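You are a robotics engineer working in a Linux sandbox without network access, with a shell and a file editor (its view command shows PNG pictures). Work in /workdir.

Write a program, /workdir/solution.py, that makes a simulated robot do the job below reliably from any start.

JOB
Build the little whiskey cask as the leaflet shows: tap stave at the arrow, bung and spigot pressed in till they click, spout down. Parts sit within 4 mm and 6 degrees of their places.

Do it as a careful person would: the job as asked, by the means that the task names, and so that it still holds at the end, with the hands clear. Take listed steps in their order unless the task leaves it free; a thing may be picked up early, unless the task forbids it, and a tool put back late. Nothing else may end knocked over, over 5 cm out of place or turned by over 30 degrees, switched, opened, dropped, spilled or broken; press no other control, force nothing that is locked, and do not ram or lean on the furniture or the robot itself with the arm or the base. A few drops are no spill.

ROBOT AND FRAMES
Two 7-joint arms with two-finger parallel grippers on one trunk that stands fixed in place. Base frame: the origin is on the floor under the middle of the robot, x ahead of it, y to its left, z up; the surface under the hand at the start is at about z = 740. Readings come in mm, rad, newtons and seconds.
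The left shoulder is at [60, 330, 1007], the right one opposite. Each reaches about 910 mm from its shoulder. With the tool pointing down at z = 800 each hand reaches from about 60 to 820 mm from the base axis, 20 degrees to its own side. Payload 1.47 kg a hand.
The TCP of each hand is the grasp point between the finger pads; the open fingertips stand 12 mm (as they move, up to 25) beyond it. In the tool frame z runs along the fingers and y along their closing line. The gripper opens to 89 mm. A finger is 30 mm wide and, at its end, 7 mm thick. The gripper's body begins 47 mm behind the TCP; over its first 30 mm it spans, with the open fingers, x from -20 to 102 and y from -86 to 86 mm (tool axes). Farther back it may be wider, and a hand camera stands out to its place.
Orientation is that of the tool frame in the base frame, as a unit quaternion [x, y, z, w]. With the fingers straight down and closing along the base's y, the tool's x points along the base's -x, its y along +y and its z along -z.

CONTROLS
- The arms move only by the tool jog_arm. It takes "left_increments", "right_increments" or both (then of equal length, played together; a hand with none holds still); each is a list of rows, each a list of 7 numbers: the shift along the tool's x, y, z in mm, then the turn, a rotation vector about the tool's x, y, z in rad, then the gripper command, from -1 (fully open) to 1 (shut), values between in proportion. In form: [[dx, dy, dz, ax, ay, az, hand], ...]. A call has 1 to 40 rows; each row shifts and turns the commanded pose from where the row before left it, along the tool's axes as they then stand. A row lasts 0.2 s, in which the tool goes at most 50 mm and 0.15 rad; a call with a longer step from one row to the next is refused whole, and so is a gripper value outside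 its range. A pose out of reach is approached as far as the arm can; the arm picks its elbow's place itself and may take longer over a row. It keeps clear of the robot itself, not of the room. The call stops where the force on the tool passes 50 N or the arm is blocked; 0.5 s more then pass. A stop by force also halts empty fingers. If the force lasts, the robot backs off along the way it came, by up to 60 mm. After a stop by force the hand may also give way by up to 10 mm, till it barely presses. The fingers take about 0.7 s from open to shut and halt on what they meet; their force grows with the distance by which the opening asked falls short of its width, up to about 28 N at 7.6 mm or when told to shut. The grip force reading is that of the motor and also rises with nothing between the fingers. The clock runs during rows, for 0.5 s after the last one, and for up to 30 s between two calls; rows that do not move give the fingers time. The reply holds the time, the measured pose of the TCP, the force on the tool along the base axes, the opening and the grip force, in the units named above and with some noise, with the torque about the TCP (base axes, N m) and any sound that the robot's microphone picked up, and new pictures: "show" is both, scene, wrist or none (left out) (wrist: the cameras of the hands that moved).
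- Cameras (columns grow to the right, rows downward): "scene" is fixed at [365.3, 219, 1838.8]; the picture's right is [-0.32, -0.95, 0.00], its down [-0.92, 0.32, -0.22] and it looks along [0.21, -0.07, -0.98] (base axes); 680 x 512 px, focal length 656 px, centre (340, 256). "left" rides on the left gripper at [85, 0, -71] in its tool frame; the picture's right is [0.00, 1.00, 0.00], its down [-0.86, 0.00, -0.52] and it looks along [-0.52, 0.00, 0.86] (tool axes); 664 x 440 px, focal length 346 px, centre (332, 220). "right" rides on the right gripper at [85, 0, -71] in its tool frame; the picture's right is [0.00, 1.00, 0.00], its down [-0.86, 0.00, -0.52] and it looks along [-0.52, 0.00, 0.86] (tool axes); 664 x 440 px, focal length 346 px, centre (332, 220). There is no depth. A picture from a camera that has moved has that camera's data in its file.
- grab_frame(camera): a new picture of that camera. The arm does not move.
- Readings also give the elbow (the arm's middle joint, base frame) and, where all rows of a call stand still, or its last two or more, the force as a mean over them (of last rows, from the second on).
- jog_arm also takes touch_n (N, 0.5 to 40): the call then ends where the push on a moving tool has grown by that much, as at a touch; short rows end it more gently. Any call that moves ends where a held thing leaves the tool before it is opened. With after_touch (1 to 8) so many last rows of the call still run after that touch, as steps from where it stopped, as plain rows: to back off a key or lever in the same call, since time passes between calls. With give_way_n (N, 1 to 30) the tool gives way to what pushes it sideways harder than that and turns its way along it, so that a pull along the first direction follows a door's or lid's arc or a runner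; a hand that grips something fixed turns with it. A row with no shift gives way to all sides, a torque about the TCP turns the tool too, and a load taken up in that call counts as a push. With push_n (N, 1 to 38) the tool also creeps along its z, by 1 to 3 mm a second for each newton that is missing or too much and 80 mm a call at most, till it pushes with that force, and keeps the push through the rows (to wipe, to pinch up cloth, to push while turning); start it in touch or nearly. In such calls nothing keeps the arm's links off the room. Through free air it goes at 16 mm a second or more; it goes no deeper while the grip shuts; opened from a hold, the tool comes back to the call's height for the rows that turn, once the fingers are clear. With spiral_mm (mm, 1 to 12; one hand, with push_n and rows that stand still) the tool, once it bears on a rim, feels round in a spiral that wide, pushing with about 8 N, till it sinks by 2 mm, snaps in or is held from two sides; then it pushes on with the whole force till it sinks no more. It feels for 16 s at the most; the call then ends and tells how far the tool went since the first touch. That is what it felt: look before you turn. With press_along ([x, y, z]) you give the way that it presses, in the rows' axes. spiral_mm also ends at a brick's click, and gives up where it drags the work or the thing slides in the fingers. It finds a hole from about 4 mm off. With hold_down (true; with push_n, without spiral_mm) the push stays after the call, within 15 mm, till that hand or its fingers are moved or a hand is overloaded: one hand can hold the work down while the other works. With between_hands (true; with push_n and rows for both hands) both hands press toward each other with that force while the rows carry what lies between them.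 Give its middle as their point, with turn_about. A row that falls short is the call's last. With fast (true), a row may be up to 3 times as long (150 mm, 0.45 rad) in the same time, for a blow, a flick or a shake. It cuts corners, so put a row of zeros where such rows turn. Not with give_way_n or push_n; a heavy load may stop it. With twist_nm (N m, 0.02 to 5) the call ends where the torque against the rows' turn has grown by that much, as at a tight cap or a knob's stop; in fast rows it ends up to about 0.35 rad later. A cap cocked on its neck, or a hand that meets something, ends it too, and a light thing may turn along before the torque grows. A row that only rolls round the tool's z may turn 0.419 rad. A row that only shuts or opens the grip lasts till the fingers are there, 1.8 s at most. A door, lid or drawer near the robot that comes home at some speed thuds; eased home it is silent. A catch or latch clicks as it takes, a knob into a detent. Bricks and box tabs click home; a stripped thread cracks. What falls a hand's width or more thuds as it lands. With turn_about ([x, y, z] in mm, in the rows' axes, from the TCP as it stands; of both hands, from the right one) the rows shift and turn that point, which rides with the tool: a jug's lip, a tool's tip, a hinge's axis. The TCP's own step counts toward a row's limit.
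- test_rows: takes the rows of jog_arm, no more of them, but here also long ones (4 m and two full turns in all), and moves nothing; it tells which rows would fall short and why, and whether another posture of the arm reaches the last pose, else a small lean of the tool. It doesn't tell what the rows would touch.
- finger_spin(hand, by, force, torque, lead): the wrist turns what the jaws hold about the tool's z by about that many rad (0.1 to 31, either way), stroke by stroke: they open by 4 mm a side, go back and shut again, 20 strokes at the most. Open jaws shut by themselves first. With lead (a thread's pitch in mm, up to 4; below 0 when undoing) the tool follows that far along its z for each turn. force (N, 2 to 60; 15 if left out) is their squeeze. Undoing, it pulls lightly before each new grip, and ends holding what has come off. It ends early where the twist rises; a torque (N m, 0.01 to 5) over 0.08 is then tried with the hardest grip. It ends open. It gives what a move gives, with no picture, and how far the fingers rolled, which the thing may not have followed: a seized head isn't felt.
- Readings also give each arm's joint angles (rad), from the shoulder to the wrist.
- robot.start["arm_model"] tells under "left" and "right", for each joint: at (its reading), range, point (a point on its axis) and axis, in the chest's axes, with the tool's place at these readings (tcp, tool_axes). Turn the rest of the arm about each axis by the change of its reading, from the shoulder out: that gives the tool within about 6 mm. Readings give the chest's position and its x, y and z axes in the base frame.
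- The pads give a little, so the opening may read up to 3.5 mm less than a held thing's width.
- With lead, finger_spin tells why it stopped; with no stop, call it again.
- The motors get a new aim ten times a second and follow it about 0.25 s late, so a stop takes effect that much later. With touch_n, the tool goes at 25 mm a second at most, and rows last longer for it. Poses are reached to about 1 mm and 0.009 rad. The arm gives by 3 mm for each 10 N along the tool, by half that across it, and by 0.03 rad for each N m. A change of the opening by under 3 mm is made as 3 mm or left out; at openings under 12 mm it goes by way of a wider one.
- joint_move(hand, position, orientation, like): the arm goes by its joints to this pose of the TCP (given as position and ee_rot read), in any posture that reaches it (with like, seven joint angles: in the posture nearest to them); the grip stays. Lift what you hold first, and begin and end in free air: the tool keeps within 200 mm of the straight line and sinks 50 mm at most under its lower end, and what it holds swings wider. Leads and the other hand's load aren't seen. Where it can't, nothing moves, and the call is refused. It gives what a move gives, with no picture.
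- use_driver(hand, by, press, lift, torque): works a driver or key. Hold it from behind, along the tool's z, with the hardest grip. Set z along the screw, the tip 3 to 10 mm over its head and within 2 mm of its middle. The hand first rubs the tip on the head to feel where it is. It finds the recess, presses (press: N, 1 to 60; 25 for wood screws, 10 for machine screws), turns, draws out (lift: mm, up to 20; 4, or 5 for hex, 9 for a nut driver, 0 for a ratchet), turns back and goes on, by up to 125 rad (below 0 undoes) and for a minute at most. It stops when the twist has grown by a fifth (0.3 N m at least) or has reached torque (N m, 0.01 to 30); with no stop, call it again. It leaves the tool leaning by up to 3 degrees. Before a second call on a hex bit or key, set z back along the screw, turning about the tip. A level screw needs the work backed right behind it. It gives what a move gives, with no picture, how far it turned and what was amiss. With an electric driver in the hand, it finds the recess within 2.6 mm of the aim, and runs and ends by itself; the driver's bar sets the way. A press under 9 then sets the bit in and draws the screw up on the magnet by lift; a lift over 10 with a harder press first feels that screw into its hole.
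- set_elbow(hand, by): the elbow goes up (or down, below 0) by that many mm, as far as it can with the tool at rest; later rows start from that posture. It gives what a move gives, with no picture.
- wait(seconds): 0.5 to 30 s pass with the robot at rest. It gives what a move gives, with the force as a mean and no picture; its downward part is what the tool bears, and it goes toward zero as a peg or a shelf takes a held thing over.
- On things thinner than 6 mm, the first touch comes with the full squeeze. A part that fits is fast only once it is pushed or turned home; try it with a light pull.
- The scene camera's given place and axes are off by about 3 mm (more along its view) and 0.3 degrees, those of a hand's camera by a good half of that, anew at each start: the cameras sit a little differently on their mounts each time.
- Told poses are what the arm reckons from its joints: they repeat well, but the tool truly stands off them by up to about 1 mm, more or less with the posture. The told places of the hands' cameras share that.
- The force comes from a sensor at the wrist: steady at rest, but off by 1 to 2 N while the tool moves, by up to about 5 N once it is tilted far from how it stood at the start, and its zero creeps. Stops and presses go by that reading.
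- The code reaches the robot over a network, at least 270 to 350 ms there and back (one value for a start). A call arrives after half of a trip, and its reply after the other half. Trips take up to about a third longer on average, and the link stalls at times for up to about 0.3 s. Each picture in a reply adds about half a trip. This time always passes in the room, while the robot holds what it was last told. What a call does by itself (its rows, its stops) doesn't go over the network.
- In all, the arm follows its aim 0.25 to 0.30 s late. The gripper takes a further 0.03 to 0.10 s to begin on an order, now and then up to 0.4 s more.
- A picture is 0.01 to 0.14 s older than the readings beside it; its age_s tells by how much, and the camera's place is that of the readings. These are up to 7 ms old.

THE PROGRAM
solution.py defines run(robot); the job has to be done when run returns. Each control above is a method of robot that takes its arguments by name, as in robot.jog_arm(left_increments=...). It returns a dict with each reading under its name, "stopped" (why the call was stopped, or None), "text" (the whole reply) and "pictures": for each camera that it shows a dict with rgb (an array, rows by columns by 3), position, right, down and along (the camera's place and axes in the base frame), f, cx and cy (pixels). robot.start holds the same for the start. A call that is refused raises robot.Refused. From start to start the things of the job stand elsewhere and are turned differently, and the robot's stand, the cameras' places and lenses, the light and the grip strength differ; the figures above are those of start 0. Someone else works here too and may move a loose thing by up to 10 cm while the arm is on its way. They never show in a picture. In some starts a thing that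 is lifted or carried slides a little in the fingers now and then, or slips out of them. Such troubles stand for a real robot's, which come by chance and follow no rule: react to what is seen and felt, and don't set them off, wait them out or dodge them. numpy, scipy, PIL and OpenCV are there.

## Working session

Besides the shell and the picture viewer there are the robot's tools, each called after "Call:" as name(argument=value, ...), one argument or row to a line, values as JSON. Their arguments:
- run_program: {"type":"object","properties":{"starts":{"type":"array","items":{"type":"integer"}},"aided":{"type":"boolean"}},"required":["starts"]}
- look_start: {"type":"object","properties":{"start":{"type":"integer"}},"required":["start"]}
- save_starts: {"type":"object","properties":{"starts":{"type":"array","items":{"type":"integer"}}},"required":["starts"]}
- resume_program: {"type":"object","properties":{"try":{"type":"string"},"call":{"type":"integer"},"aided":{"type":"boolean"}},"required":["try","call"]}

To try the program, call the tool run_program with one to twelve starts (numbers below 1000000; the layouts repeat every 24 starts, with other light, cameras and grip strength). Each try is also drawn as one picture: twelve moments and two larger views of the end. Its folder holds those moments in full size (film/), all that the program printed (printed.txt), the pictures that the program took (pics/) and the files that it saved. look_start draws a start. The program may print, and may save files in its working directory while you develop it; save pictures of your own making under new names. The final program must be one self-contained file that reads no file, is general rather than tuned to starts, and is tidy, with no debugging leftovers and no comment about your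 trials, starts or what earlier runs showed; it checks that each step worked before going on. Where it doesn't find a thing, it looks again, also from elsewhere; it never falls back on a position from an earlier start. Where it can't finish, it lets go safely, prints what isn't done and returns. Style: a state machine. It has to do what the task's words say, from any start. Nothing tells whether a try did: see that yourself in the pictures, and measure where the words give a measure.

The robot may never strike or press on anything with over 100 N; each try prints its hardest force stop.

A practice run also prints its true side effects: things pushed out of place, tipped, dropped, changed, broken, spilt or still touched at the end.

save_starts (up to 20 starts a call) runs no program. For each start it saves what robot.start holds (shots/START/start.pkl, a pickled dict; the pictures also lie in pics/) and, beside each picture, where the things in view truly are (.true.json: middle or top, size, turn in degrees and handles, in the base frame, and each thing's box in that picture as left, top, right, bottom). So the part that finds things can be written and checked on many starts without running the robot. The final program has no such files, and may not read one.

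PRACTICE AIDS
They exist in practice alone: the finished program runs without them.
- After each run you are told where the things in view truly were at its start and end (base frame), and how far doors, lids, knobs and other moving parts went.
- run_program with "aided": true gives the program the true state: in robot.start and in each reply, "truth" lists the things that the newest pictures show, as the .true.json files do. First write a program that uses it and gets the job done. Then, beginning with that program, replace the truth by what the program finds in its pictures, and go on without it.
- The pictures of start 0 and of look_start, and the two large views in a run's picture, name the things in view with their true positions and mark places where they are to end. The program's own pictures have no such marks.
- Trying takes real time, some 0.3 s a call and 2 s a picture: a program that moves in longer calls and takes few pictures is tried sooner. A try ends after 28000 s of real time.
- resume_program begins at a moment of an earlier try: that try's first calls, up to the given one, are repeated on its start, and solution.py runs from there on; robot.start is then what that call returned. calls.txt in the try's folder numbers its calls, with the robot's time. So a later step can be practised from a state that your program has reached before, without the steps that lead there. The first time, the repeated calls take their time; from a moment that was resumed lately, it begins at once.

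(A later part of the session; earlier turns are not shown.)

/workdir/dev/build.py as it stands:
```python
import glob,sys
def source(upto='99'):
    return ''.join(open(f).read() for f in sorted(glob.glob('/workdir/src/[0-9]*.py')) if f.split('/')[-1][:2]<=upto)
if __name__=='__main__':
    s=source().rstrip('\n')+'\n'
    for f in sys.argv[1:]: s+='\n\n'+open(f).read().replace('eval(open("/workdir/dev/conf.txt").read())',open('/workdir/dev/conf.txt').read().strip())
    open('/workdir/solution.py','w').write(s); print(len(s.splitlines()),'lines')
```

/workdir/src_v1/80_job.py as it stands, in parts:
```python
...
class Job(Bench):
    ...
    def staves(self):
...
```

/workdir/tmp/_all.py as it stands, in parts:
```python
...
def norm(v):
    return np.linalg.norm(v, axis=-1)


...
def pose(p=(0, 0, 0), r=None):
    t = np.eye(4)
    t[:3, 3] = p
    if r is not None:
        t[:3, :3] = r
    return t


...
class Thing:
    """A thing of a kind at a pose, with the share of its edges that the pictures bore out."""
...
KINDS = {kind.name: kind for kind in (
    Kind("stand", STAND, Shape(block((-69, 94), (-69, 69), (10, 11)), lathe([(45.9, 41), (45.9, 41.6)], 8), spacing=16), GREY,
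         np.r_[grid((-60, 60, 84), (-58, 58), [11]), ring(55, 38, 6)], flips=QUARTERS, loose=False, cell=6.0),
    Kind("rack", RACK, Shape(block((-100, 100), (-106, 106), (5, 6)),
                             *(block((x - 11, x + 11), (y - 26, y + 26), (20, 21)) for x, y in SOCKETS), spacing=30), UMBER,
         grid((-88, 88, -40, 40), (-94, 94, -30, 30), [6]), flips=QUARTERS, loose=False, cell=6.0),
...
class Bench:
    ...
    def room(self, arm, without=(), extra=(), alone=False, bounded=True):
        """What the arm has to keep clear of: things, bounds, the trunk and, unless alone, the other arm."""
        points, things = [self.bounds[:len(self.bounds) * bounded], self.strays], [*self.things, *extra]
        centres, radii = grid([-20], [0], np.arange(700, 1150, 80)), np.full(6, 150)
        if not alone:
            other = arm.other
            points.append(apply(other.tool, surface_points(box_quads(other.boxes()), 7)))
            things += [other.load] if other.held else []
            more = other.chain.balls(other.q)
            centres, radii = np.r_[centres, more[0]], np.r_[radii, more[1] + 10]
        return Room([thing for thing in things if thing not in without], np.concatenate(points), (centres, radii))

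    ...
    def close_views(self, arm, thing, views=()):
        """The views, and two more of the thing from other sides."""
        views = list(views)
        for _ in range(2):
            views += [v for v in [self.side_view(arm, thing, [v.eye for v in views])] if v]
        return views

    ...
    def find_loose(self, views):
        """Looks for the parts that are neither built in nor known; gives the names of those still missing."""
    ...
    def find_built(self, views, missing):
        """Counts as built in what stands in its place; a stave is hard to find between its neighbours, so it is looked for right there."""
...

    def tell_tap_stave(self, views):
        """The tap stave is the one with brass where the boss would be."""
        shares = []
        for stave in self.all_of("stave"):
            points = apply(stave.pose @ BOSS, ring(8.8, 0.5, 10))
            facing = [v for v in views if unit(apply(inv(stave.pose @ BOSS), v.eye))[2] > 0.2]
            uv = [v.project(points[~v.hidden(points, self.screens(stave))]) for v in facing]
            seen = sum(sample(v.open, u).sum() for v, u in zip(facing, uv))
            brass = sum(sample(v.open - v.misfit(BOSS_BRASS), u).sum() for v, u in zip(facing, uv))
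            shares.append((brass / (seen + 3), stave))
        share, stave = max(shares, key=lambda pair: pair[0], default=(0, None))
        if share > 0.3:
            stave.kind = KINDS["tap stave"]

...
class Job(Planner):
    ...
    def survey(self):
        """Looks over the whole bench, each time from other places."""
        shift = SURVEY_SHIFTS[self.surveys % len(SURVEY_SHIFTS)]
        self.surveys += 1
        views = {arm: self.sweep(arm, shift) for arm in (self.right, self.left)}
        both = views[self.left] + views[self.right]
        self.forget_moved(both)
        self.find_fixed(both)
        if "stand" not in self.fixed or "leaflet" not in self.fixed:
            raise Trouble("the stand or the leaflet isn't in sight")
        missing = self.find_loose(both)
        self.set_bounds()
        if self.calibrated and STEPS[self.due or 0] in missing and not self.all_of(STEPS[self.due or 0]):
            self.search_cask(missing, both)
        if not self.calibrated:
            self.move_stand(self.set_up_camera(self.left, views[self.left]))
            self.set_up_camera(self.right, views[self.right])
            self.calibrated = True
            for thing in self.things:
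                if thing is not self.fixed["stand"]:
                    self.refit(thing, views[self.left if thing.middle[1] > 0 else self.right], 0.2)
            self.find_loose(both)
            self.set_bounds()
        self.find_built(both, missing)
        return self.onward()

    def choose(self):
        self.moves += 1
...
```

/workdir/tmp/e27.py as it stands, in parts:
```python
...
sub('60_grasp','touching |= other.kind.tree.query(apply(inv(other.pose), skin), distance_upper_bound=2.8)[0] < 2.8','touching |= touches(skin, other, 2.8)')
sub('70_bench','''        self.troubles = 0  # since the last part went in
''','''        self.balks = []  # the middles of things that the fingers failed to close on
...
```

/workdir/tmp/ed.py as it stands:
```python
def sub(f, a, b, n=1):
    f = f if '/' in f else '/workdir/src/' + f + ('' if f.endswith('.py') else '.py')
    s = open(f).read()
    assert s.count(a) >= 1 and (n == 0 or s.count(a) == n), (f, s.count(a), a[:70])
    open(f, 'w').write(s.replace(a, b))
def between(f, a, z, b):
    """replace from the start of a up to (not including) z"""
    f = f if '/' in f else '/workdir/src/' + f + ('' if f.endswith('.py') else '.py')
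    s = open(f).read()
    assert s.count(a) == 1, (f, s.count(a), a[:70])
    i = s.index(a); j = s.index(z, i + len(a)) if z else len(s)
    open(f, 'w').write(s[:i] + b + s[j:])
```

```bash
cd /workdir; grep -c "missing \['oak stave" runs/02[3-6]_*/log.txt | grep -v ":0" | tr '\n' ' '; echo; grep -n "def sight" -A10 src/40_arm.py; grep "missing \['oak stave" runs/02[456]_*/log.txt | grep -v 426 | cut -c1-110 | sed 's/runs.//; s/log.txt//' | head -30
```

```text
runs/023_start343/log.txt:3 runs/023_start347/log.txt:2 runs/023_start352/log.txt:1 runs/024_start364/log.txt:1 runs/024_start369/log.txt:1 runs/024_start374/log.txt:1 runs/024_start383/log.txt:1 runs/025_start402/log.txt:2 runs/025_start404/log.txt:1 runs/025_start407/log.txt:1 runs/026_start408/log.txt:1 runs/026_start410/log.txt:1 runs/026_start426/log.txt:5 runs/026_start431/log.txt:1 
194:    def sight(self, eye, target):
195-        """Whether nothing stands in the line of sight, short of the target itself."""
196-        ray = target + unit(eye - target) * np.arange(35, norm(eye - target), 6)[:, None]
197-        return (self.tree.query(ray, distance_upper_bound=8)[0].min() > 7
198-                and (norm(ray[:, None] - self.balls[0]) > self.balls[1]).all())
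199-
200-    def whole(self, chain, q, width, held):
201-        """The clearance of arm, hand and load in a posture, up to 23 mm."""
202-        t = chain.tool(q)
203-        return min(self.arm(chain, q), self.body(t, width), self.load(t, held), self.distance(finger_boxes(width), t, 25.0))
204-
024_start364/:[24] missing ['oak stave', 'oak stave'] strays 9197
024_start369/:[766] missing ['oak stave'] strays 10942
024_start374/:[24] missing ['oak stave', 'oak stave'] strays 6599
024_start383/:[125] missing ['oak stave'] strays 11464
025_start402/:[24] missing ['oak stave'] strays 3321
025_start402/:[37] missing ['oak stave'] strays 3435
025_start404/:[24] missing ['oak stave'] strays 3811
025_start407/:[23] missing ['oak stave'] strays 5423
026_start408/:[422] missing ['oak stave'] strays 3629
026_start410/:[508] missing ['oak stave'] strays 6837
026_start431/:[24] missing ['oak stave'] strays 6194
```

```bash
cd /workdir; cat > tmp/e28.py <<'E'
from ed import *
sub('70_bench','''        points, things = [self.bounds[:len(self.bounds) * bounded], self.strays], [*self.things, *extra]
''','''        points, things = [self.bounds, self.strays] if bounded else [np.zeros((0, 3))], [*self.things, *extra]
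''')
sub('70_bench','''    def tell_tap_stave(self, views):''','''    def search_strays(self, views):
        """Looks closely at the oak that no stave accounts for, and once more for the staves."""
        middle = self.strays[norm(self.strays - np.median(self.strays, 0)).argmin()]
        self.find_loose(views + self.close_views(self.left, Thing(KINDS["oak stave"], pose(middle))))

    def tell_tap_stave(self, views):''')
sub('80_job','''        self.find_built(both, missing)
''','''        self.find_built(both, missing)
        if len(self.strays):
            self.search_strays(both)
''')
E
cd tmp; python3 e28.py; cd ..; python3 dev/build.py dev/debug.py; sed -n 146,193p src/40_arm.py; grep -n "find_loose\|search_cask" dev/debug.py tmp/dry.py
```

```text
2922 lines
class Room:
    """Everything that a hand, its load and its arm have to keep clear of: the bench, things, points and balls."""

    def __init__(self, things, points, balls):
        self.things, self.points, self.balls = things, points, balls
        self.tree = cKDTree(np.concatenate([points] + [thing.dots for thing in things]), balanced_tree=False)
        self.patches = {}

    def fine(self):
        return np.concatenate([self.points] + [thing.skin for thing in self.things]).T.copy()

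    def patch(self, point, radius, fine=False):
        """The points (3, n) within the radius of a point, and some more."""
        centre, radius = np.round(point / 40) * 40, np.ceil(radius / 20) * 20 + 35
        key = (*centre, radius, fine)
        if key not in self.patches:
            if len(self.patches) > 300:
                self.patches.clear()
            self.patches[key] = (self.fine[:, np.square(self.fine - centre[:, None]).sum(0) < radius ** 2] if fine else
                                 self.tree.data[self.tree.query_ball_point(centre, radius)].T.copy())
        return self.patches[key]

    def distance(self, boxes, t, within, fine=False, floor=TABLE):
        middle, half = boxes.mean(1), (boxes[:, 1] - boxes[:, 0]) / 2
        centres, radii = self.balls
        out = np.maximum(0, np.abs(apply(inv(t), centres)[:, None] - middle) - half)
        least = min(within, (norm(out).min(1) - radii).min(), (apply(t, middle)[:, 2] - half @ np.abs(t[2, :3])).min() - floor)
        low, high = boxes[:, 0].min(0), boxes[:, 1].max(0)
        points = self.patch(apply(t, (low + high) / 2), norm(high - low) / 2 + within, fine)
        return min(least, box_distance(boxes, t, points, max(least, 0.0)))

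    def fingers(self, t, width, closed=None, within=6.0):
        """The fingers' clearance; they may brush the bench."""
        return self.distance(finger_boxes(width, closed), t, within, fine=True, floor=TABLE - 1.5)

    def body(self, t, width, within=25.0):
        return self.distance(body_boxes(width), t, within) - 2

    def arm(self, chain, q):
        centres, radii = chain.balls(q)
        least = np.minimum(self.tree.query(centres, distance_upper_bound=130)[0], centres[..., 2] - TABLE)
        least = np.minimum(least, (norm(centres[..., None, :] - self.balls[0]) - self.balls[1]).min(-1))
        return (least - radii).min(-1)

    def load(self, t, held, within=25.0):
        return self.distance(held.kind.box[None], t @ held.pose, within) if held else within

dev/debug.py:74:@wrap(Bench, "find_loose")
```

```bash
cd /workdir; rm -rf tmp/src_027; cp -r src tmp/src_027; cd tmp; timeout 400 python3 dry.py 0 14 5 2>&1 | cut -c1-300 | tail -5; df -h /workdir | tail -1
```

```text
 5 !1.7 ~3.9 !1.9 ~4.8 !2.0 ~4.5 !1.6 ~5.3 !1.5 ~6.7 !1.7 ~9.7 ~4.4 !1.8 - Rho!1.4 Rho!1.5 Rho!1.4 Rhe!2.1 bu~8.2 bu!4.3 push sp~4.4 sp!2.6 push 112s 422 calls
/dev/vda        252G   12G   70G  14% /
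```

Call:
run_program(
  starts=[450,455,437,438,439,440,442,443,444,445,446,447],
  aided=true,
)

```text
start 450: the program ran to its end; ended at 1792 s after 1033 calls; force stops 0; side effects: none; picture: runs/027_start450/film.png
truly, at the start (base frame, mm): cask stand middle [545.0, 122.0, 761.0], turned -99.0 degrees; tap stave middle [652.0, 423.0, 808.0], turned -89.0 degrees; oak stave middle [489.0, 368.0, 748.0], turned -59.0 degrees; oak stave middle [514.0, 283.0, 748.0], turned 25.0 degrees; oak stave middle [840.0, 530.0, 748.0], turned 155.0 degrees; oak stave middle [771.0, 352.0, 769.0], turned -97.0 degrees; oak stave middle [737.0, 281.0, 808.0], turned -89.0 degrees; oak stave middle [924.0, 451.0, 748.0], turned -97.0 degrees; oak stave middle [854.0, 430.0, 760.0], turned 154.0 degrees; iron hoop middle [649.0, -92.0, 746.0], turned -83.0 degrees; copper hoop middle [790.0, -50.0, 746.0], turned -90.0 degrees; brass hoop middle [463.0, -106.0, 746.0], turned -19.0 degrees; cask head middle [759.0, -254.0, 754.0], turned -179.0 degrees; bung middle [677.0, 115.0, 752.0], turned -117.0 degrees; brass spigot middle [757.0, 161.0, 773.0], turned -87.0 degrees; finial middle [620.0, -355.0, 759.0], turned -90.0 degrees
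truly, at the end (base frame, mm): cask stand middle [546.0, 122.0, 761.0], turned -99.0 degrees; tap stave middle [506.0, 130.0, 826.0], turned -99.0 degrees; oak stave middle [600.0, 151.0, 826.0], turned 126.0 degrees; oak stave middle [517.0, 90.0, 826.0], turned -53.0 degrees; oak stave middle [529.0, 163.0, 826.0], turned -144.0 degrees; oak stave middle [566.0, 172.0, 826.0], turned 171.0 degrees; iron hoop middle [558.0, 121.0, 841.0], turned -58.0 degrees; copper hoop middle [558.0, 121.0, 860.0], turned -134.0 degrees; brass hoop middle [558.0, 121.0, 881.0], turned -1.0 degrees; cask head middle [559.0, 121.0, 896.0], turned -179.0 degrees; bung middle [559.0, 121.0, 911.0], turned 171.0 degrees; brass spigot middle [490.0, 132.0, 806.0], turned -99.0 degrees; finial middle [620.0, -425.0, 759.0], turned -90.0 degrees; finial middle [620.0, -355.0, 759.0], turned -90.0 degrees; spreader disc middle [620.0, -495.0, 753.0], turned -90.0 degrees; plain pillar middle [695.0, -495.0, 798.0], turned -90.0 degrees
slide: the oak stave didn't slide as it should
slide: the oak stave didn't slide as it should
choose: no oak stave can be taken
choose: no oak stave can be taken
choose: no oak stave can be taken
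The cask is built.
END done built 14 calls 1031

start 455: the program ran to its end; ended at 1664 s after 954 calls; force stops 0; side effects: none; picture: runs/027_start455/film.png
truly, at the start (base frame, mm): cask stand middle [574.0, 105.0, 761.0], turned 86.0 degrees; tap stave middle [566.0, 407.0, 808.0], turned -90.0 degrees; oak stave middle [473.0, 352.0, 802.0], turned 52.0 degrees; oak stave middle [525.0, 256.0, 748.0], turned -2.0 degrees; oak stave middle [679.0, 408.0, 767.0], turned 84.0 degrees; oak stave middle [648.0, 335.0, 808.0], turned -90.0 degrees; oak stave middle [648.0, 263.0, 808.0], turned -90.0 degrees; oak stave middle [769.0, 400.0, 750.0], turned 4.0 degrees; oak stave middle [808.0, 358.0, 753.0], turned 98.0 degrees; iron hoop middle [583.0, -69.0, 746.0], turned -82.0 degrees; copper hoop middle [740.0, -50.0, 746.0], turned -90.0 degrees; brass hoop middle [387.0, -135.0, 746.0], turned 163.0 degrees; cask head middle [771.0, -238.0, 754.0], turned 32.0 degrees; bung middle [716.0, 43.0, 752.0], turned 146.0 degrees; brass spigot middle [748.0, 180.0, 773.0], turned -106.0 degrees
truly, at the end (base frame, mm): cask stand middle [574.0, 105.0, 761.0], turned 86.0 degrees; oak stave middle [601.0, 140.0, 826.0], turned 131.0 degrees; oak stave middle [510.0, 111.0, 826.0], turned -94.0 degrees; oak stave middle [566.0, 157.0, 826.0], turned 175.0 degrees; oak stave middle [529.0, 146.0, 826.0], turned -140.0 degrees; oak stave middle [522.0, 73.0, 826.0], turned -50.0 degrees; iron hoop middle [561.0, 106.0, 840.0], turned -130.0 degrees; copper hoop middle [561.0, 106.0, 860.0], turned -117.0 degrees; brass hoop middle [561.0, 106.0, 881.0], turned -57.0 degrees; cask head middle [561.0, 104.0, 896.0], turned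 132.0 degrees; bung middle [561.0, 104.0, 911.0], turned 135.0 degrees; brass spigot middle [630.0, 101.0, 806.0], turned 86.0 degrees; finial middle [570.0, -425.0, 759.0], turned -90.0 degrees; finial middle [570.0, -355.0, 759.0], turned -90.0 degrees; spreader disc middle [570.0, -495.0, 753.0], turned -90.0 degrees; plain pillar middle [645.0, -495.0, 798.0], turned -90.0 degrees
set_down: the oak stave slipped out of the left hand
slide: the fingertips don't meet the oak stave as they should
The cask is built.
END done built 14 calls 948

start 437: the program ran to its end; ended at 1788 s after 1009 calls; force stops 0; side effects: none; picture: runs/027_start437/film.png
truly, at the start (base frame, mm): cask stand middle [620.0, 65.0, 761.0], turned 2.0 degrees; tap stave middle [578.0, 397.0, 808.0], turned -92.0 degrees; oak stave middle [463.0, 147.0, 748.0], turned -60.0 degrees; oak stave middle [483.0, 223.0, 748.0], turned 129.0 degrees; oak stave middle [727.0, 399.0, 807.0], turned -75.0 degrees; oak stave middle [676.0, 325.0, 769.0], turned 65.0 degrees; oak stave middle [606.0, 304.0, 767.0], turned -142.0 degrees; oak stave middle [754.0, 397.0, 809.0], turned -90.0 degrees; oak stave middle [771.0, 235.0, 764.0], turned -126.0 degrees; iron hoop middle [556.0, -129.0, 746.0], turned -67.0 degrees; copper hoop middle [722.0, -95.0, 746.0], turned -91.0 degrees; brass hoop middle [575.0, -296.0, 746.0], turned -7.0 degrees; cask head middle [727.0, -233.0, 754.0], turned 169.0 degrees; bung middle [782.0, 74.0, 757.0], turned -173.0 degrees; brass spigot middle [753.0, 111.0, 773.0], turned -78.0 degrees; finial middle [570.0, -405.0, 759.0], turned -90.0 degrees
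truly, at the end (base frame, mm): cask stand middle [620.0, 65.0, 761.0], turned 2.0 degrees; tap stave middle [623.0, 25.0, 826.0], turned 2.0 degrees; oak stave middle [582.0, 113.0, 826.0], turned -133.0 degrees; oak stave middle [619.0, 130.0, 826.0], turned -179.0 degrees; oak stave middle [568.0, 75.0, 826.0], turned -88.0 degrees; oak stave middle [655.0, 115.0, 826.0], turned 136.0 degrees; oak stave middle [585.0, 39.0, 826.0], turned -43.0 degrees; iron hoop middle [620.0, 78.0, 840.0], turned -93.0 degrees; copper hoop middle [620.0, 78.0, 860.0], turned -54.0 degrees; brass hoop middle [620.0, 78.0, 881.0], turned 55.0 degrees; cask head middle [619.0, 80.0, 896.0], turned 170.0 degrees; bung middle [619.0, 80.0, 910.0], turned 127.0 degrees; brass spigot middle [624.0, 9.0, 806.0], turned 2.0 degrees; finial middle [570.0, -405.0, 759.0], turned -90.0 degrees; finial middle [570.0, -475.0, 759.0], turned -90.0 degrees; spreader disc middle [570.0, -545.0, 753.0], turned -90.0 degrees
approach: the oak stave isn't where it was
set_spigot: joint_move was refused: it found no way there; nothing moved
The cask is built.
END done built 14 calls 1000

start 438: the program ran to its end; ended at 1859 s after 1016 calls; force stops 0; side effects: none; picture: runs/027_start438/film.png
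truly, at the start (base frame, mm): cask stand middle [592.0, 53.0, 761.0], turned -89.0 degrees; tap stave middle [598.0, 341.0, 808.0], turned -86.0 degrees; oak stave middle [419.0, 192.0, 748.0], turned -74.0 degrees; oak stave middle [610.0, 198.0, 808.0], turned -86.0 degrees; oak stave middle [652.0, 347.0, 808.0], turned -110.0 degrees; oak stave middle [646.0, 253.0, 754.0], turned 180.0 degrees; oak stave middle [748.0, 118.0, 748.0], turned 80.0 degrees; oak stave middle [655.0, 463.0, 748.0], turned 79.0 degrees; oak stave middle [730.0, 302.0, 754.0], turned -174.0 degrees; iron hoop middle [586.0, -129.0, 746.0], turned -96.0 degrees; copper hoop middle [740.0, -100.0, 746.0], turned -90.0 degrees; brass hoop middle [447.0, -256.0, 746.0], turned -179.0 degrees; cask head middle [824.0, -268.0, 754.0], turned -140.0 degrees; bung middle [728.0, -27.0, 751.0], turned -85.0 degrees; brass spigot middle [741.0, 69.0, 773.0], turned -90.0 degrees; finial middle [570.0, -405.0, 759.0], turned -90.0 degrees
truly, at the end (base frame, mm): cask stand middle [593.0, 53.0, 761.0], turned -89.0 degrees; tap stave middle [552.0, 54.0, 826.0], turned -90.0 degrees; oak stave middle [605.0, 2.0, 826.0], turned 1.0 degrees; oak stave middle [606.0, 106.0, 826.0], turned -180.0 degrees; oak stave middle [641.0, 91.0, 826.0], turned 135.0 degrees; oak stave middle [569.0, 90.0, 826.0], turned -135.0 degrees; iron hoop middle [605.0, 54.0, 840.0], turned -169.0 degrees; copper hoop middle [605.0, 54.0, 860.0], turned -110.0 degrees; brass hoop middle [605.0, 53.0, 881.0], turned -172.0 degrees; cask head middle [603.0, 53.0, 896.0], turned -145.0 degrees; bung middle [603.0, 53.0, 910.0], turned 160.0 degrees; brass spigot middle [536.0, 54.0, 806.0], turned -90.0 degrees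; finial middle [570.0, -405.0, 759.0], turned -90.0 degrees; finial middle [570.0, -475.0, 759.0], turned -90.0 degrees; spreader disc middle [570.0, -545.0, 753.0], turned -90.0 degrees; plain pillar middle [645.0, -545.0, 798.0], turned -90.0 degrees
take: the oak stave slipped out of the left hand
take: the oak stave slipped out of the left hand
take: the oak stave slipped out of the left hand
take: the oak stave slipped out of the left hand
take: the oak stave slipped out of the left hand
push_home: joint_move was refused: it found no way there; nothing moved
The cask is built.
END done built 14 calls 1010

start 439: the program ran to its end; ended at 1690 s after 884 calls; force stops 0; side effects: none; picture: runs/027_start439/film.png
truly, at the start (base frame, mm): cask stand middle [549.0, 60.0, 761.0], turned 90.0 degrees; tap stave middle [463.0, 362.0, 808.0], turned -74.0 degrees; oak stave middle [429.0, 312.0, 748.0], turned 171.0 degrees; oak stave middle [480.0, 199.0, 749.0], turned 33.0 degrees; oak stave middle [545.0, 437.0, 749.0], turned -88.0 degrees; oak stave middle [460.0, 313.0, 766.0], turned -69.0 degrees; oak stave middle [623.0, 253.0, 763.0], turned 111.0 degrees; oak stave middle [769.0, 439.0, 748.0], turned -28.0 degrees; oak stave middle [759.0, 294.0, 748.0], turned 156.0 degrees; iron hoop middle [524.0, -102.0, 746.0], turned -102.0 degrees; copper hoop middle [740.0, -100.0, 746.0], turned -90.0 degrees; brass hoop middle [554.0, -282.0, 746.0], turned -154.0 degrees; cask head middle [791.0, -298.0, 754.0], turned -5.0 degrees; bung middle [675.0, 11.0, 752.0], turned 150.0 degrees; brass spigot middle [764.0, 121.0, 773.0], turned -98.0 degrees; stave holder middle [572.0, 316.0, 750.0], turned -74.0 degrees
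truly, at the end (base frame, mm): cask stand middle [549.0, 60.0, 761.0], turned 90.0 degrees; oak stave middle [500.0, 24.0, 826.0], turned -46.0 degrees; oak stave middle [574.0, 97.0, 826.0], turned 134.0 degrees; oak stave middle [538.0, 112.0, 826.0], turned 179.0 degrees; oak stave middle [485.0, 63.0, 826.0], turned -93.0 degrees; oak stave middle [502.0, 98.0, 826.0], turned -136.0 degrees; iron hoop middle [536.0, 60.0, 840.0], turned -18.0 degrees; copper hoop middle [537.0, 60.0, 860.0], turned -90.0 degrees; brass hoop middle [537.0, 60.0, 881.0], turned -82.0 degrees; cask head middle [535.0, 59.0, 896.0], turned 88.0 degrees; bung middle [535.0, 59.0, 911.0], turned 138.0 degrees; brass spigot middle [606.0, 60.0, 806.0], turned 90.0 degrees; finial middle [570.0, -405.0, 759.0], turned -90.0 degrees; finial middle [570.0, -475.0, 759.0], turned -90.0 degrees; spreader disc middle [570.0, -545.0, 753.0], turned -90.0 degrees; stave holder middle [572.0, 316.0, 750.0], turned -74.0 degrees
choose: no tap stave can be taken
choose: no tap stave can be taken
choose: no tap stave can be taken
The cask is built.
END done built 14 calls 882

start 440: the program ran to its end; ended at 2682 s after 1281 calls; force stops 1, the hardest at 50 N; side effects: cask tap on the floor; picture: runs/027_start440/film.png
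truly, at the start (base frame, mm): cask stand middle [602.0, 12.0, 761.0], turned -95.0 degrees; tap stave middle [566.0, 307.0, 808.0], turned -90.0 degrees; oak stave middle [432.0, 144.0, 748.0], turned -14.0 degrees; oak stave middle [509.0, -16.0, 759.0], turned -125.0 degrees; oak stave middle [625.0, 307.0, 808.0], turned 46.0 degrees; oak stave middle [648.0, 235.0, 808.0], turned -90.0 degrees; oak stave middle [744.0, 159.0, 754.0], turned -71.0 degrees; oak stave middle [693.0, 362.0, 750.0], turned 3.0 degrees; oak stave middle [834.0, 248.0, 748.0], turned 71.0 degrees; iron hoop middle [555.0, -162.0, 746.0], turned -104.0 degrees; copper hoop middle [740.0, -150.0, 746.0], turned -90.0 degrees; brass hoop middle [565.0, -327.0, 746.0], turned -117.0 degrees; cask head middle [761.0, -303.0, 754.0], turned -35.0 degrees; bung middle [752.0, -33.0, 752.0], turned 22.0 degrees; brass spigot middle [761.0, 77.0, 773.0], turned -92.0 degrees; finial middle [570.0, -455.0, 759.0], turned -90.0 degrees
truly, at the end (base frame, mm): cask stand middle [602.0, 12.0, 761.0], turned -95.0 degrees; tap stave middle [563.0, 15.0, 827.0], turned -95.0 degrees; oak stave middle [666.0, 6.0, 826.0], turned 85.0 degrees; oak stave middle [620.0, 62.0, 826.0], turned 174.0 degrees; oak stave middle [655.0, 44.0, 826.0], turned 130.0 degrees; oak stave middle [582.0, 50.0, 826.0], turned -140.0 degrees; iron hoop middle [615.0, 11.0, 840.0], turned -84.0 degrees; copper hoop middle [616.0, 11.0, 860.0], turned -87.0 degrees; brass hoop middle [616.0, 11.0, 881.0], turned -82.0 degrees; cask head middle [617.0, 12.0, 896.0], turned -57.0 degrees; bung middle [617.0, 12.0, 911.0], turned -140.0 degrees; finial middle [570.0, -455.0, 759.0], turned -90.0 degrees; finial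 middle [570.0, -525.0, 759.0], turned -90.0 degrees; spreader disc middle [570.0, -595.0, 753.0], turned -90.0 degrees; sealing ring middle [645.0, -455.0, 752.0], turned -90.0 degrees; rosemary basket middle [645.0, -525.0, 766.0], turned -90.0 degrees
set_stave: the oak stave slipped out of the left hand
take: the fingers met something on the way to the copper hoop
set_spigot: the spigot doesn't find its hole
set_spigot: there is no way on with the spigot as it is held
set_spigot: there is no way on with the spigot as it is held
set_down: the spigot slipped out of the left hand
slide: the spigot didn't slide as it should
choose: no spigot can be taken
choose: no spigot can be taken
choose: no spigot can be taken
choose: no spigot can be taken
choose: no spigot can be taken
choose: no spigot can be taken
choose: no spigot can be taken
Not done: spigot
END done built 13 calls 1280

start 442: the program ran to its end; ended at 1453 s after 853 calls; force stops 0; side effects: none; picture: runs/027_start442/film.png
truly, at the start (base frame, mm): cask stand middle [563.0, 83.0, 761.0], turned -93.0 degrees; tap stave middle [566.0, 357.0, 808.0], turned -90.0 degrees; oak stave middle [484.0, 290.0, 748.0], turned 88.0 degrees; oak stave middle [485.0, 238.0, 748.0], turned 79.0 degrees; oak stave middle [648.0, 357.0, 808.0], turned -90.0 degrees; oak stave middle [648.0, 285.0, 808.0], turned -90.0 degrees; oak stave middle [612.0, 239.0, 754.0], turned 2.0 degrees; oak stave middle [587.0, 448.0, 748.0], turned -124.0 degrees; oak stave middle [840.0, 400.0, 748.0], turned -55.0 degrees; iron hoop middle [493.0, -112.0, 746.0], turned 10.0 degrees; copper hoop middle [682.0, -120.0, 746.0], turned -74.0 degrees; brass hoop middle [474.0, -291.0, 746.0],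 turned -83.0 degrees; cask head middle [888.0, -216.0, 754.0], turned -108.0 degrees; bung middle [729.0, 17.0, 754.0], turned -107.0 degrees; brass spigot middle [723.0, 121.0, 773.0], turned -91.0 degrees; finial middle [570.0, -405.0, 759.0], turned -90.0 degrees
truly, at the end (base frame, mm): cask stand middle [563.0, 83.0, 761.0], turned -93.0 degrees; tap stave middle [522.0, 86.0, 826.0], turned -94.0 degrees; oak stave middle [614.0, 117.0, 826.0], turned 132.0 degrees; oak stave middle [541.0, 121.0, 826.0], turned -140.0 degrees; oak stave middle [579.0, 134.0, 826.0], turned 176.0 degrees; iron hoop middle [575.0, 83.0, 840.0], turned -104.0 degrees; copper hoop middle [575.0, 83.0, 860.0], turned -101.0 degrees; brass hoop middle [575.0, 82.0, 882.0], turned -13.0 degrees; cask head middle [573.0, 83.0, 896.0], turned -46.0 degrees; bung middle [573.0, 83.0, 910.0], turned 92.0 degrees; brass spigot middle [507.0, 87.0, 806.0], turned -94.0 degrees; finial middle [570.0, -405.0, 759.0], turned -90.0 degrees; finial middle [570.0, -475.0, 759.0], turned -90.0 degrees; spreader disc middle [570.0, -545.0, 753.0], turned -90.0 degrees; plain pillar middle [645.0, -545.0, 798.0], turned -90.0 degrees; rosemary basket middle [645.0, -475.0, 766.0], turned -90.0 degrees
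set_hoop: the stand has moved
The cask is built.
END done built 14 calls 848

start 443: the program ran to its end; ended at 1289 s after 766 calls; force stops 0; side effects: none; picture: runs/027_start443/film.png
truly, at the start (base frame, mm): cask stand middle [557.0, 153.0, 761.0], turned -87.0 degrees; tap stave middle [557.0, 458.0, 808.0], turned -90.0 degrees; oak stave middle [452.0, 347.0, 802.0], turned -87.0 degrees; oak stave middle [635.0, 379.0, 768.0], turned -33.0 degrees; oak stave middle [600.0, 476.0, 803.0], turned 91.0 degrees; oak stave middle [654.0, 519.0, 749.0], turned -128.0 degrees; oak stave middle [714.0, 245.0, 748.0], turned -89.0 degrees; oak stave middle [728.0, 457.0, 808.0], turned -90.0 degrees; oak stave middle [777.0, 347.0, 748.0], turned -179.0 degrees; iron hoop middle [580.0, 0.0, 746.0], turned -90.0 degrees; copper hoop middle [729.0, 11.0, 746.0], turned -102.0 degrees; brass hoop middle [480.0, -161.0, 746.0], turned 140.0 degrees; cask head middle [798.0, -182.0, 754.0], turned -78.0 degrees; bung middle [806.0, 140.0, 751.0], turned -21.0 degrees; brass spigot middle [762.0, 174.0, 773.0], turned -102.0 degrees; finial middle [570.0, -305.0, 759.0], turned -90.0 degrees
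truly, at the end (base frame, mm): cask stand middle [558.0, 153.0, 761.0], turned -87.0 degrees; tap stave middle [517.0, 150.0, 826.0], turned -87.0 degrees; oak stave middle [537.0, 113.0, 826.0], turned -41.0 degrees; oak stave middle [605.0, 191.0, 826.0], turned 138.0 degrees; oak stave middle [569.0, 205.0, 827.0], turned -177.0 degrees; oak stave middle [533.0, 188.0, 827.0], turned -132.0 degrees; iron hoop middle [570.0, 153.0, 841.0], turned -169.0 degrees; copper hoop middle [570.0, 153.0, 861.0], turned -98.0 degrees; brass hoop middle [570.0, 153.0, 882.0], turned -131.0 degrees; cask head middle [570.0, 151.0, 896.0], turned -75.0 degrees; bung middle [570.0, 151.0, 910.0], turned -42.0 degrees; brass spigot middle [501.0, 149.0, 806.0], turned -87.0 degrees; finial middle [570.0, -375.0, 759.0], turned -90.0 degrees; spreader disc middle [570.0, -445.0, 753.0], turned -90.0 degrees; plain pillar middle [645.0, -445.0, 798.0], turned -90.0 degrees; finial middle [570.0, -305.0, 759.0], turned -90.0 degrees
approach: the oak stave isn't where it was
take: the oak stave slipped out of the left hand
The cask is built.
END done built 14 calls 765

start 444: the program ran to its end; ended at 2146 s after 1116 calls; force stops 0; side effects: none; picture: runs/027_start444/film.png
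truly, at the start (base frame, mm): cask stand middle [593.0, 60.0, 761.0], turned -90.0 degrees; tap stave middle [566.0, 357.0, 808.0], turned -90.0 degrees; oak stave middle [429.0, 243.0, 748.0], turned -158.0 degrees; oak stave middle [531.0, 171.0, 749.0], turned 58.0 degrees; oak stave middle [497.0, 413.0, 748.0], turned 90.0 degrees; oak stave middle [615.0, 304.0, 754.0], turned -178.0 degrees; oak stave middle [648.0, 213.0, 808.0], turned -90.0 degrees; oak stave middle [693.0, 292.0, 754.0], turned -4.0 degrees; oak stave middle [738.0, 174.0, 753.0], turned -6.0 degrees; iron hoop middle [405.0, 4.0, 746.0], turned -23.0 degrees; copper hoop middle [697.0, -91.0, 746.0], turned -90.0 degrees; brass hoop middle [608.0, -286.0, 746.0], turned 91.0 degrees; cask head middle [781.0, -271.0, 754.0], turned -118.0 degrees; bung middle [740.0, -17.0, 757.0], turned 148.0 degrees; brass spigot middle [759.0, 69.0, 773.0], turned -78.0 degrees; finial middle [570.0, -405.0, 759.0], turned -90.0 degrees
truly, at the end (base frame, mm): cask stand middle [593.0, 60.0, 761.0], turned -90.0 degrees; tap stave middle [552.0, 60.0, 826.0], turned -90.0 degrees; oak stave middle [606.0, 8.0, 826.0], turned 0.0 degrees; oak stave middle [570.0, 97.0, 826.0], turned -135.0 degrees; oak stave middle [570.0, 22.0, 826.0], turned -44.0 degrees; oak stave middle [606.0, 112.0, 826.0], turned -179.0 degrees; oak stave middle [642.0, 97.0, 826.0], turned 136.0 degrees; iron hoop middle [605.0, 60.0, 840.0], turned -5.0 degrees; copper hoop middle [605.0, 60.0, 860.0], turned -139.0 degrees; brass hoop middle [605.0, 60.0, 881.0], turned 160.0 degrees; cask head middle [605.0, 58.0, 896.0], turned -159.0 degrees; bung middle [605.0, 58.0, 911.0], turned -169.0 degrees; brass spigot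 middle [537.0, 60.0, 806.0], turned -90.0 degrees; finial middle [570.0, -405.0, 759.0], turned -90.0 degrees; finial middle [570.0, -475.0, 759.0], turned -90.0 degrees; spreader disc middle [570.0, -545.0, 753.0], turned -90.0 degrees
take: the oak stave slipped out of the left hand
take: the oak stave slipped out of the left hand
choose: no bung can be taken
choose: no bung can be taken
choose: no bung can be taken
choose: no bung can be taken
choose: no bung can be taken
choose: no bung can be taken
The cask is built.
END done built 14 calls 1113

start 445: the program ran to its end; ended at 1442 s after 854 calls; force stops 0; side effects: none; picture: runs/027_start445/film.png
truly, at the start (base frame, mm): cask stand middle [593.0, 4.0, 761.0], turned -93.0 degrees; tap stave middle [566.0, 307.0, 808.0], turned -90.0 degrees; oak stave middle [468.0, 303.0, 748.0], turned 73.0 degrees; oak stave middle [431.0, 98.0, 748.0], turned -147.0 degrees; oak stave middle [779.0, 301.0, 754.0], turned 59.0 degrees; oak stave middle [618.0, 270.0, 808.0], turned -135.0 degrees; oak stave middle [656.0, 84.0, 754.0], turned 70.0 degrees; oak stave middle [650.0, 434.0, 748.0], turned 177.0 degrees; oak stave middle [755.0, 221.0, 765.0], turned 73.0 degrees; iron hoop middle [596.0, -167.0, 746.0], turned -85.0 degrees; copper hoop middle [740.0, -150.0, 746.0], turned -90.0 degrees; brass hoop middle [432.0, -289.0, 746.0], turned 19.0 degrees; cask head middle [679.0, -327.0, 754.0], turned -42.0 degrees; bung middle [719.0, -41.0, 752.0], turned 80.0 degrees; brass spigot middle [756.0, 72.0, 773.0], turned -95.0 degrees; finial middle [570.0, -455.0, 759.0], turned -90.0 degrees
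truly, at the end (base frame, mm): cask stand middle [594.0, 4.0, 761.0], turned -93.0 degrees; tap stave middle [553.0, 8.0, 826.0], turned -93.0 degrees; oak stave middle [603.0, -48.0, 826.0], turned -3.0 degrees; oak stave middle [644.0, 39.0, 826.0], turned 133.0 degrees; oak stave middle [568.0, -31.0, 826.0], turned -48.0 degrees; oak stave middle [572.0, 43.0, 826.0], turned -138.0 degrees; oak stave middle [609.0, 56.0, 826.0], turned 177.0 degrees; iron hoop middle [606.0, 4.0, 840.0], turned -40.0 degrees; copper hoop middle [606.0, 4.0, 860.0], turned -121.0 degrees; brass hoop middle [606.0, 4.0, 881.0], turned 34.0 degrees; cask head middle [606.0, 4.0, 896.0], turned -90.0 degrees; bung middle [606.0, 4.0, 911.0], turned -151.0 degrees; brass spigot middle [538.0, 8.0, 806.0], turned -93.0 degrees; finial middle [570.0, -455.0, 759.0], turned -90.0 degrees; finial middle [570.0, -525.0, 759.0], turned -90.0 degrees; spreader disc middle [570.0, -595.0, 753.0], turned -90.0 degrees
The cask is built.
END done built 14 calls 852

start 446: the program ran to its end; ended at 1498 s after 846 calls; force stops 0; side effects: none; picture: runs/027_start446/film.png
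truly, at the start (base frame, mm): cask stand middle [604.0, 67.0, 761.0], turned -102.0 degrees; tap stave middle [566.0, 357.0, 808.0], turned -90.0 degrees; oak stave middle [446.0, 375.0, 748.0], turned -168.0 degrees; oak stave middle [382.0, 216.0, 748.0], turned 94.0 degrees; oak stave middle [611.0, 441.0, 748.0], turned -164.0 degrees; oak stave middle [648.0, 285.0, 808.0], turned -90.0 degrees; oak stave middle [671.0, 220.0, 769.0], turned -67.0 degrees; oak stave middle [795.0, 396.0, 748.0], turned 15.0 degrees; oak stave middle [691.0, 328.0, 754.0], turned 179.0 degrees; iron hoop middle [558.0, -126.0, 746.0], turned -89.0 degrees; copper hoop middle [718.0, -118.0, 746.0], turned -86.0 degrees; brass hoop middle [468.0, -270.0, 746.0], turned 80.0 degrees; cask head middle [845.0, -287.0, 754.0], turned 149.0 degrees; bung middle [808.0, 63.0, 751.0], turned 16.0 degrees; brass spigot middle [752.0, 118.0, 773.0], turned -88.0 degrees; finial middle [570.0, -405.0, 759.0], turned -90.0 degrees
truly, at the end (base frame, mm): cask stand middle [604.0, 67.0, 761.0], turned -102.0 degrees; tap stave middle [564.0, 76.0, 826.0], turned -102.0 degrees; oak stave middle [659.0, 94.0, 826.0], turned 125.0 degrees; oak stave middle [573.0, 35.0, 826.0], turned -56.0 degrees; oak stave middle [626.0, 115.0, 826.0], turned 169.0 degrees; oak stave middle [588.0, 107.0, 826.0], turned -147.0 degrees; iron hoop middle [616.0, 64.0, 841.0], turned -40.0 degrees; copper hoop middle [616.0, 64.0, 861.0], turned -89.0 degrees; brass hoop middle [616.0, 64.0, 882.0], turned 121.0 degrees; cask head middle [614.0, 64.0, 896.0], turned 149.0 degrees; bung middle [614.0, 64.0, 911.0], turned -42.0 degrees; brass spigot middle [549.0, 79.0, 806.0], turned -102.0 degrees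; finial middle [570.0, -405.0, 759.0], turned -90.0 degrees; finial middle [570.0, -475.0, 759.0], turned -90.0 degrees; spreader disc middle [570.0, -545.0, 753.0], turned -90.0 degrees; plain pillar middle [645.0, -545.0, 798.0], turned -90.0 degrees
take: the oak stave slipped out of the left hand
The cask is built.
END done built 14 calls 844

start 447: the program ran to its end; ended at 1266 s after 733 calls; force stops 0; side effects: none; picture: runs/027_start447/film.png
truly, at the start (base frame, mm): cask stand middle [489.0, 131.0, 761.0], turned 91.0 degrees; tap stave middle [566.0, 407.0, 808.0], turned -90.0 degrees; oak stave middle [568.0, 335.0, 808.0], turned -90.0 degrees; oak stave middle [444.0, 291.0, 748.0], turned 155.0 degrees; oak stave middle [643.0, 497.0, 748.0], turned 89.0 degrees; oak stave middle [648.0, 335.0, 808.0], turned -90.0 degrees; oak stave middle [664.0, 202.0, 748.0], turned -107.0 degrees; oak stave middle [713.0, 505.0, 802.0], turned -90.0 degrees; oak stave middle [779.0, 374.0, 748.0], turned -9.0 degrees; iron hoop middle [513.0, -39.0, 746.0], turned -107.0 degrees; copper hoop middle [718.0, -55.0, 746.0], turned -90.0 degrees; brass hoop middle [489.0, -206.0, 746.0], turned 155.0 degrees; cask head middle [766.0, -239.0, 754.0], turned -169.0 degrees; bung middle [745.0, 81.0, 752.0], turned 102.0 degrees; brass spigot middle [660.0, 104.0, 773.0], turned -87.0 degrees; stave holder middle [650.0, 335.0, 750.0], turned -90.0 degrees
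truly, at the end (base frame, mm): cask stand middle [489.0, 132.0, 761.0], turned 91.0 degrees; oak stave middle [477.0, 184.0, 826.0], turned 179.0 degrees; oak stave middle [424.0, 134.0, 827.0], turned -92.0 degrees; oak stave middle [439.0, 96.0, 827.0], turned -45.0 degrees; oak stave middle [513.0, 168.0, 826.0], turned 134.0 degrees; oak stave middle [475.0, 80.0, 827.0], turned -1.0 degrees; oak stave middle [441.0, 169.0, 826.0], turned -137.0 degrees; iron hoop middle [476.0, 132.0, 841.0], turned -7.0 degrees; copper hoop middle [476.0, 132.0, 861.0], turned -82.0 degrees; brass hoop middle [477.0, 132.0, 882.0], turned -138.0 degrees; cask head middle [476.0, 132.0, 896.0], turned -76.0 degrees; bung middle [475.0, 132.0, 911.0], turned 39.0 degrees; brass spigot middle [545.0, 132.0, 806.0], turned 90.0 degrees; finial middle [570.0, -425.0, 759.0], turned -90.0 degrees; finial middle [570.0, -355.0, 759.0], turned -90.0 degrees; spreader disc middle [570.0, -495.0, 753.0], turned -90.0 degrees
The cask is built.
END done built 14 calls 732
```

```bash
cd /workdir; bash tmp/sm.sh 027_start440 027_start444 027_start439 027_start450 027_start438 | cut -c1-900
```

```text
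== 027_start440
[24] missing ['oak stave', 'oak stave', 'oak stave', 'oak stave', 'oak stave', 'oak stave'] s
 42:Ltap(567,308 c1) =>0 77:L(649,236 c1) =>1 112:L(626,307 c1) =>2 151:L(433,144 t90 c4)~ 179:L(421,279 c2) =>3 211:L(511,-15 t81 c5)~ 245:L(422,280 c2) =>4 278:L(694,362 t83 c6)~ 307:L(421,280 c2) =>5 341:L(745,160 t90 c8)~ 369:L(421,280 t90 c4)~ 397:L(421,280 c2)
  [407] set_stave: the oak stave slipped out of the left hand
 436:L(495,223 c2) =>6 469:L(836,248 t89 c9)~ 495:L(421,281 t89 c4)~ 523:L(421,279 c1) =>7 558:Riron(556,-163 c1) =>8 590:Rcopper(740,-151 c1)
  [594] take: the fingers met something on the way to the copper hoop
 624:Rcopper(667,-194 c1) =>9 652:Rbrass(565,-327 c1) =>10 684:Rhead(761,-305 c2) =>11 715:Rbung(752,-34 t88 c4) =>12 772:Lspigot(762,78 c4)~ 802:Lspigot(572,344 t55 c2)
  [868] set_spigot: the spigot doesn't find its hole
  [870] set_spigot: there is no way on with the spigot as it is held
  [871] set_spigot: there is no way on with the spigot as it is held
  [874] set_down: the spigot slipped out of the left hand
 903:Lspigot(695,404 t93 c1)S 919:Lspigot(681,436 t94 c0)S 933:Lspigot(667,468 t95 c0)S 949:Lspigot(653,500 t94 c0)S 963:Lspigot(639,532 t95 c0)S 979:Lspigot(624,564 t93 c0)S 996:Lspigot(610,594 t91 c0)S
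  [1006] slide: the spigot didn't slide as it should
  [1030] missing ['spigot'] strays 0
  [1045] choose: no spigot can be taken
  [1069] missing ['spigot'] strays 0
  [1084] choose: no spigot can be taken
  [1108] missing ['spigot'] strays 0
  [1123] choose: no spigot can be taken
  [1147] missing ['spigot'] strays 0
  [1162] choose: no spigot can be taken
  [1186] missing ['spigot'] strays 0
  [1201] choose: no spigot can be taken
  [1225] missing ['spigot'] strays 0
  [1240] choose: no spigot can be taken
  [1264] missing ['spigot'] strays 0
  [1279] choose: no spigot can be taken
  [1280] Not done: spigot
  [1280] END done built 13 real 3808
== 027_start444
[24] missing ['bung'] strays 0
  [38] missing ['bung'] strays 0
 42:Ltap(567,356 c1) =>0 76:L(648,212 c1) =>1 111:L(498,412 t89 c4)~ 140:L(339,239 c1) =>2 176:L(430,242 t90 c5)~ 204:L(401,259 c2) =>3 238:L(531,169 t87 c5)~ 265:L(401,260 c2) =>4 296:L(738,172 t101 c10)~ 325:L(400,260 c2) =>5 357:L(694,291 t90 c11)~ 387:L(401,257 c1) =>6 419:L(616,304 t90 c14)~
  [427] take: the oak stave slipped out of the left hand
  [453] missing ['bung'] strays 0
 457:L(611,306 t90 c16)~
  [464] take: the oak stave slipped out of the left hand
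  [490] missing ['bung'] strays 0
 494:L(612,309 t90 c1)S 510:L(605,378 t89 c4)~ 541:L(400,257 c1) =>7 574:Riron(405,4 c1) =>8 610:Rcopper(697,-91 c1) =>9 643:Rbrass(608,-285 c1) =>10 677:Rhead(781,-270 c2) =>11
  [703] choose: no bung can be taken
  [728] missing ['bung'] strays 0
  [743] choose: no bung can be taken
  [767] missing ['bung'] strays 0
  [781] choose: no bung can be taken
  [805] missing ['bung'] strays 0
  [819] choose: no bung can be taken
  [843] missing ['bung'] strays 0
  [858] choose: no bung can be taken
  [882] missing ['bung'] strays 0
  [896] choose: no bung can be taken
 925:Rbung(739,-16 t138 c6)~ 957:Lbung(402,78 t88 c3) =>12 1022:Lspigot(759,68 c4)~ 1051:Lspigot(652,392 t55 c2)
  [1113] The cask is built.
  [1113] END done built 14 real 3186
== 027_start439
[37] choose: no tap stave can be taken
  [60] choose: no tap stave can be taken
  [83] choose: no tap stave can be taken
 110:Ltap(463,360 t9 c1) =>0 142:L(480,197 t85 c5)~ 172:L(339,259 c1) =>1 205:L(544,435 t91 c6)~ 235:L(338,259 c1) =>2 267:L(759,292 t90 c8)~ 297:L(339,281 c1) =>3 328:L(459,311 t98 c7)~ 359:L(338,280 c1) =>4 391:L(429,310 t90 c6)~ 418:L(400,259 c2) =>5 455:L(622,251 t105 c8)~ 489:L(400,257 c1) =>6 525:L(768,438 t91 c8)~ 556:L(400,259 t90 c4)~ 589:L(399,258 c1) =>7 621:Riron(523,-101 c1) =>8 653:Rcopper(739,-99 c1) =>9 682:Rbrass(553,-281 c1) =>10 709:Rhead(790,-297 c2) =>11 739:Lbung(675,9 t88 c5)~ 769:Lbung(398,259 t90 c3) =>12 824:Lspigot(764,120 c3)
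  [882] The cask is built.
  [882] END done built 14 real 2910
== 027_start450
[23] missing ['oak stave', 'oak stave'] strays 4218
 40:Ltap(653,424 c1) =>0 73:L(738,282 c1) =>1 109:L(490,368 t89 c5)~ 143:L(403,261 c1) =>2 179:L(515,284 t90 c5)~ 208:L(401,282 c1) =>3 240:L(772,352 t90 c8)~ 270:L(401,280 t90 c4)~ 297:L(401,280 c1) =>4 330:L(841,531 t90 c12)~ 357:L(402,279 t90 c4)~ 385:L(401,280 c1) =>5 419:L(855,431 t94 c0)S
  [431] slide: the oak stave didn't slide as it should
 460:L(850,411 t83 c2)S
  [472] slide: the oak stave didn't slide as it should
  [496] choose: no oak stave can be taken
  [519] choose: no oak stave can be taken
  [542] missing ['oak stave'] strays 15825
  [549] missing ['oak stave'] strays 9563
 553:L(859,383 t89 c0)S 570:L(858,450 t87 c0)S 590:L(830,509 t90 c4)~ 619:L(402,281 c1) =>6
  [646] choose: no oak stave can be taken
 676:L(922,470 t90 c3)S 695:L(853,477 t91 c9)~ 726:L(402,279 t90 c4)~ 756:L(401,280 c1) =>7 785:Riron(649,-93 c1) =>8 817:Rcopper(790,-51 c3) =>9 851:Rbrass(464,-107 c1) =>10 885:Rhead(759,-255 c2) =>11 914:Lbung(678,116 t87 c4) =>12 968:Lspigot(758,162 c2)
  [1031] The cask is built.
  [1031] END done built 14 real 2644
== 027_start438
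[25] missing ['oak stave'] strays 2318
 43:Ltap(599,342 c1) =>0 77:L(611,199 c1) =>1 112:L(652,348 c1) =>2 147:L(418,193 t91 c5)~ 176:L(420,281 c2) =>3 208:L(656,464 t90 c6)~ 240:L(401,262 c2) =>4 272:L(749,119 t89 c10)~ 303:L(401,259 t90 c4)~ 330:L(400,259 c1) =>5 368:L(647,254 t90 c12)~
  [376] take: the oak stave slipped out of the left hand
 406:L(638,267 t91 c8)~ 437:L(400,280 c1) =>6 470:L(729,303 t89 c16)~
  [478] take: the oak stave slipped out of the left hand
 508:L(731,303 t89 c14)~
  [514] take: the oak stave slipped out of the left hand
 547:L(733,304 t91 c14)~
  [555] take: the oak stave slipped out of the left hand
 585:L(736,304 t91 c14)~
  [591] take: the oak stave slipped out of the left hand
 622:L(739,303 t91 c10)~ 649:L(400,281 c1) =>7 682:Riron(587,-128 c1) =>8 716:Rcopper(741,-99 c1) =>9 750:Rbrass(448,-255 c1) =>10 785:Rhead(825,-267 c2) =>11 818:Lbung(728,-26 t68 c4) =>12
  [852] push_home: joint_move was refused: it found no way there; nothing moved
 912:Lspigot(741,70 c7)~ 944:Lspigot(610,380 t55 c2)
  [1010] The cask is built.
  [1010] END done built 14 real 2983
```

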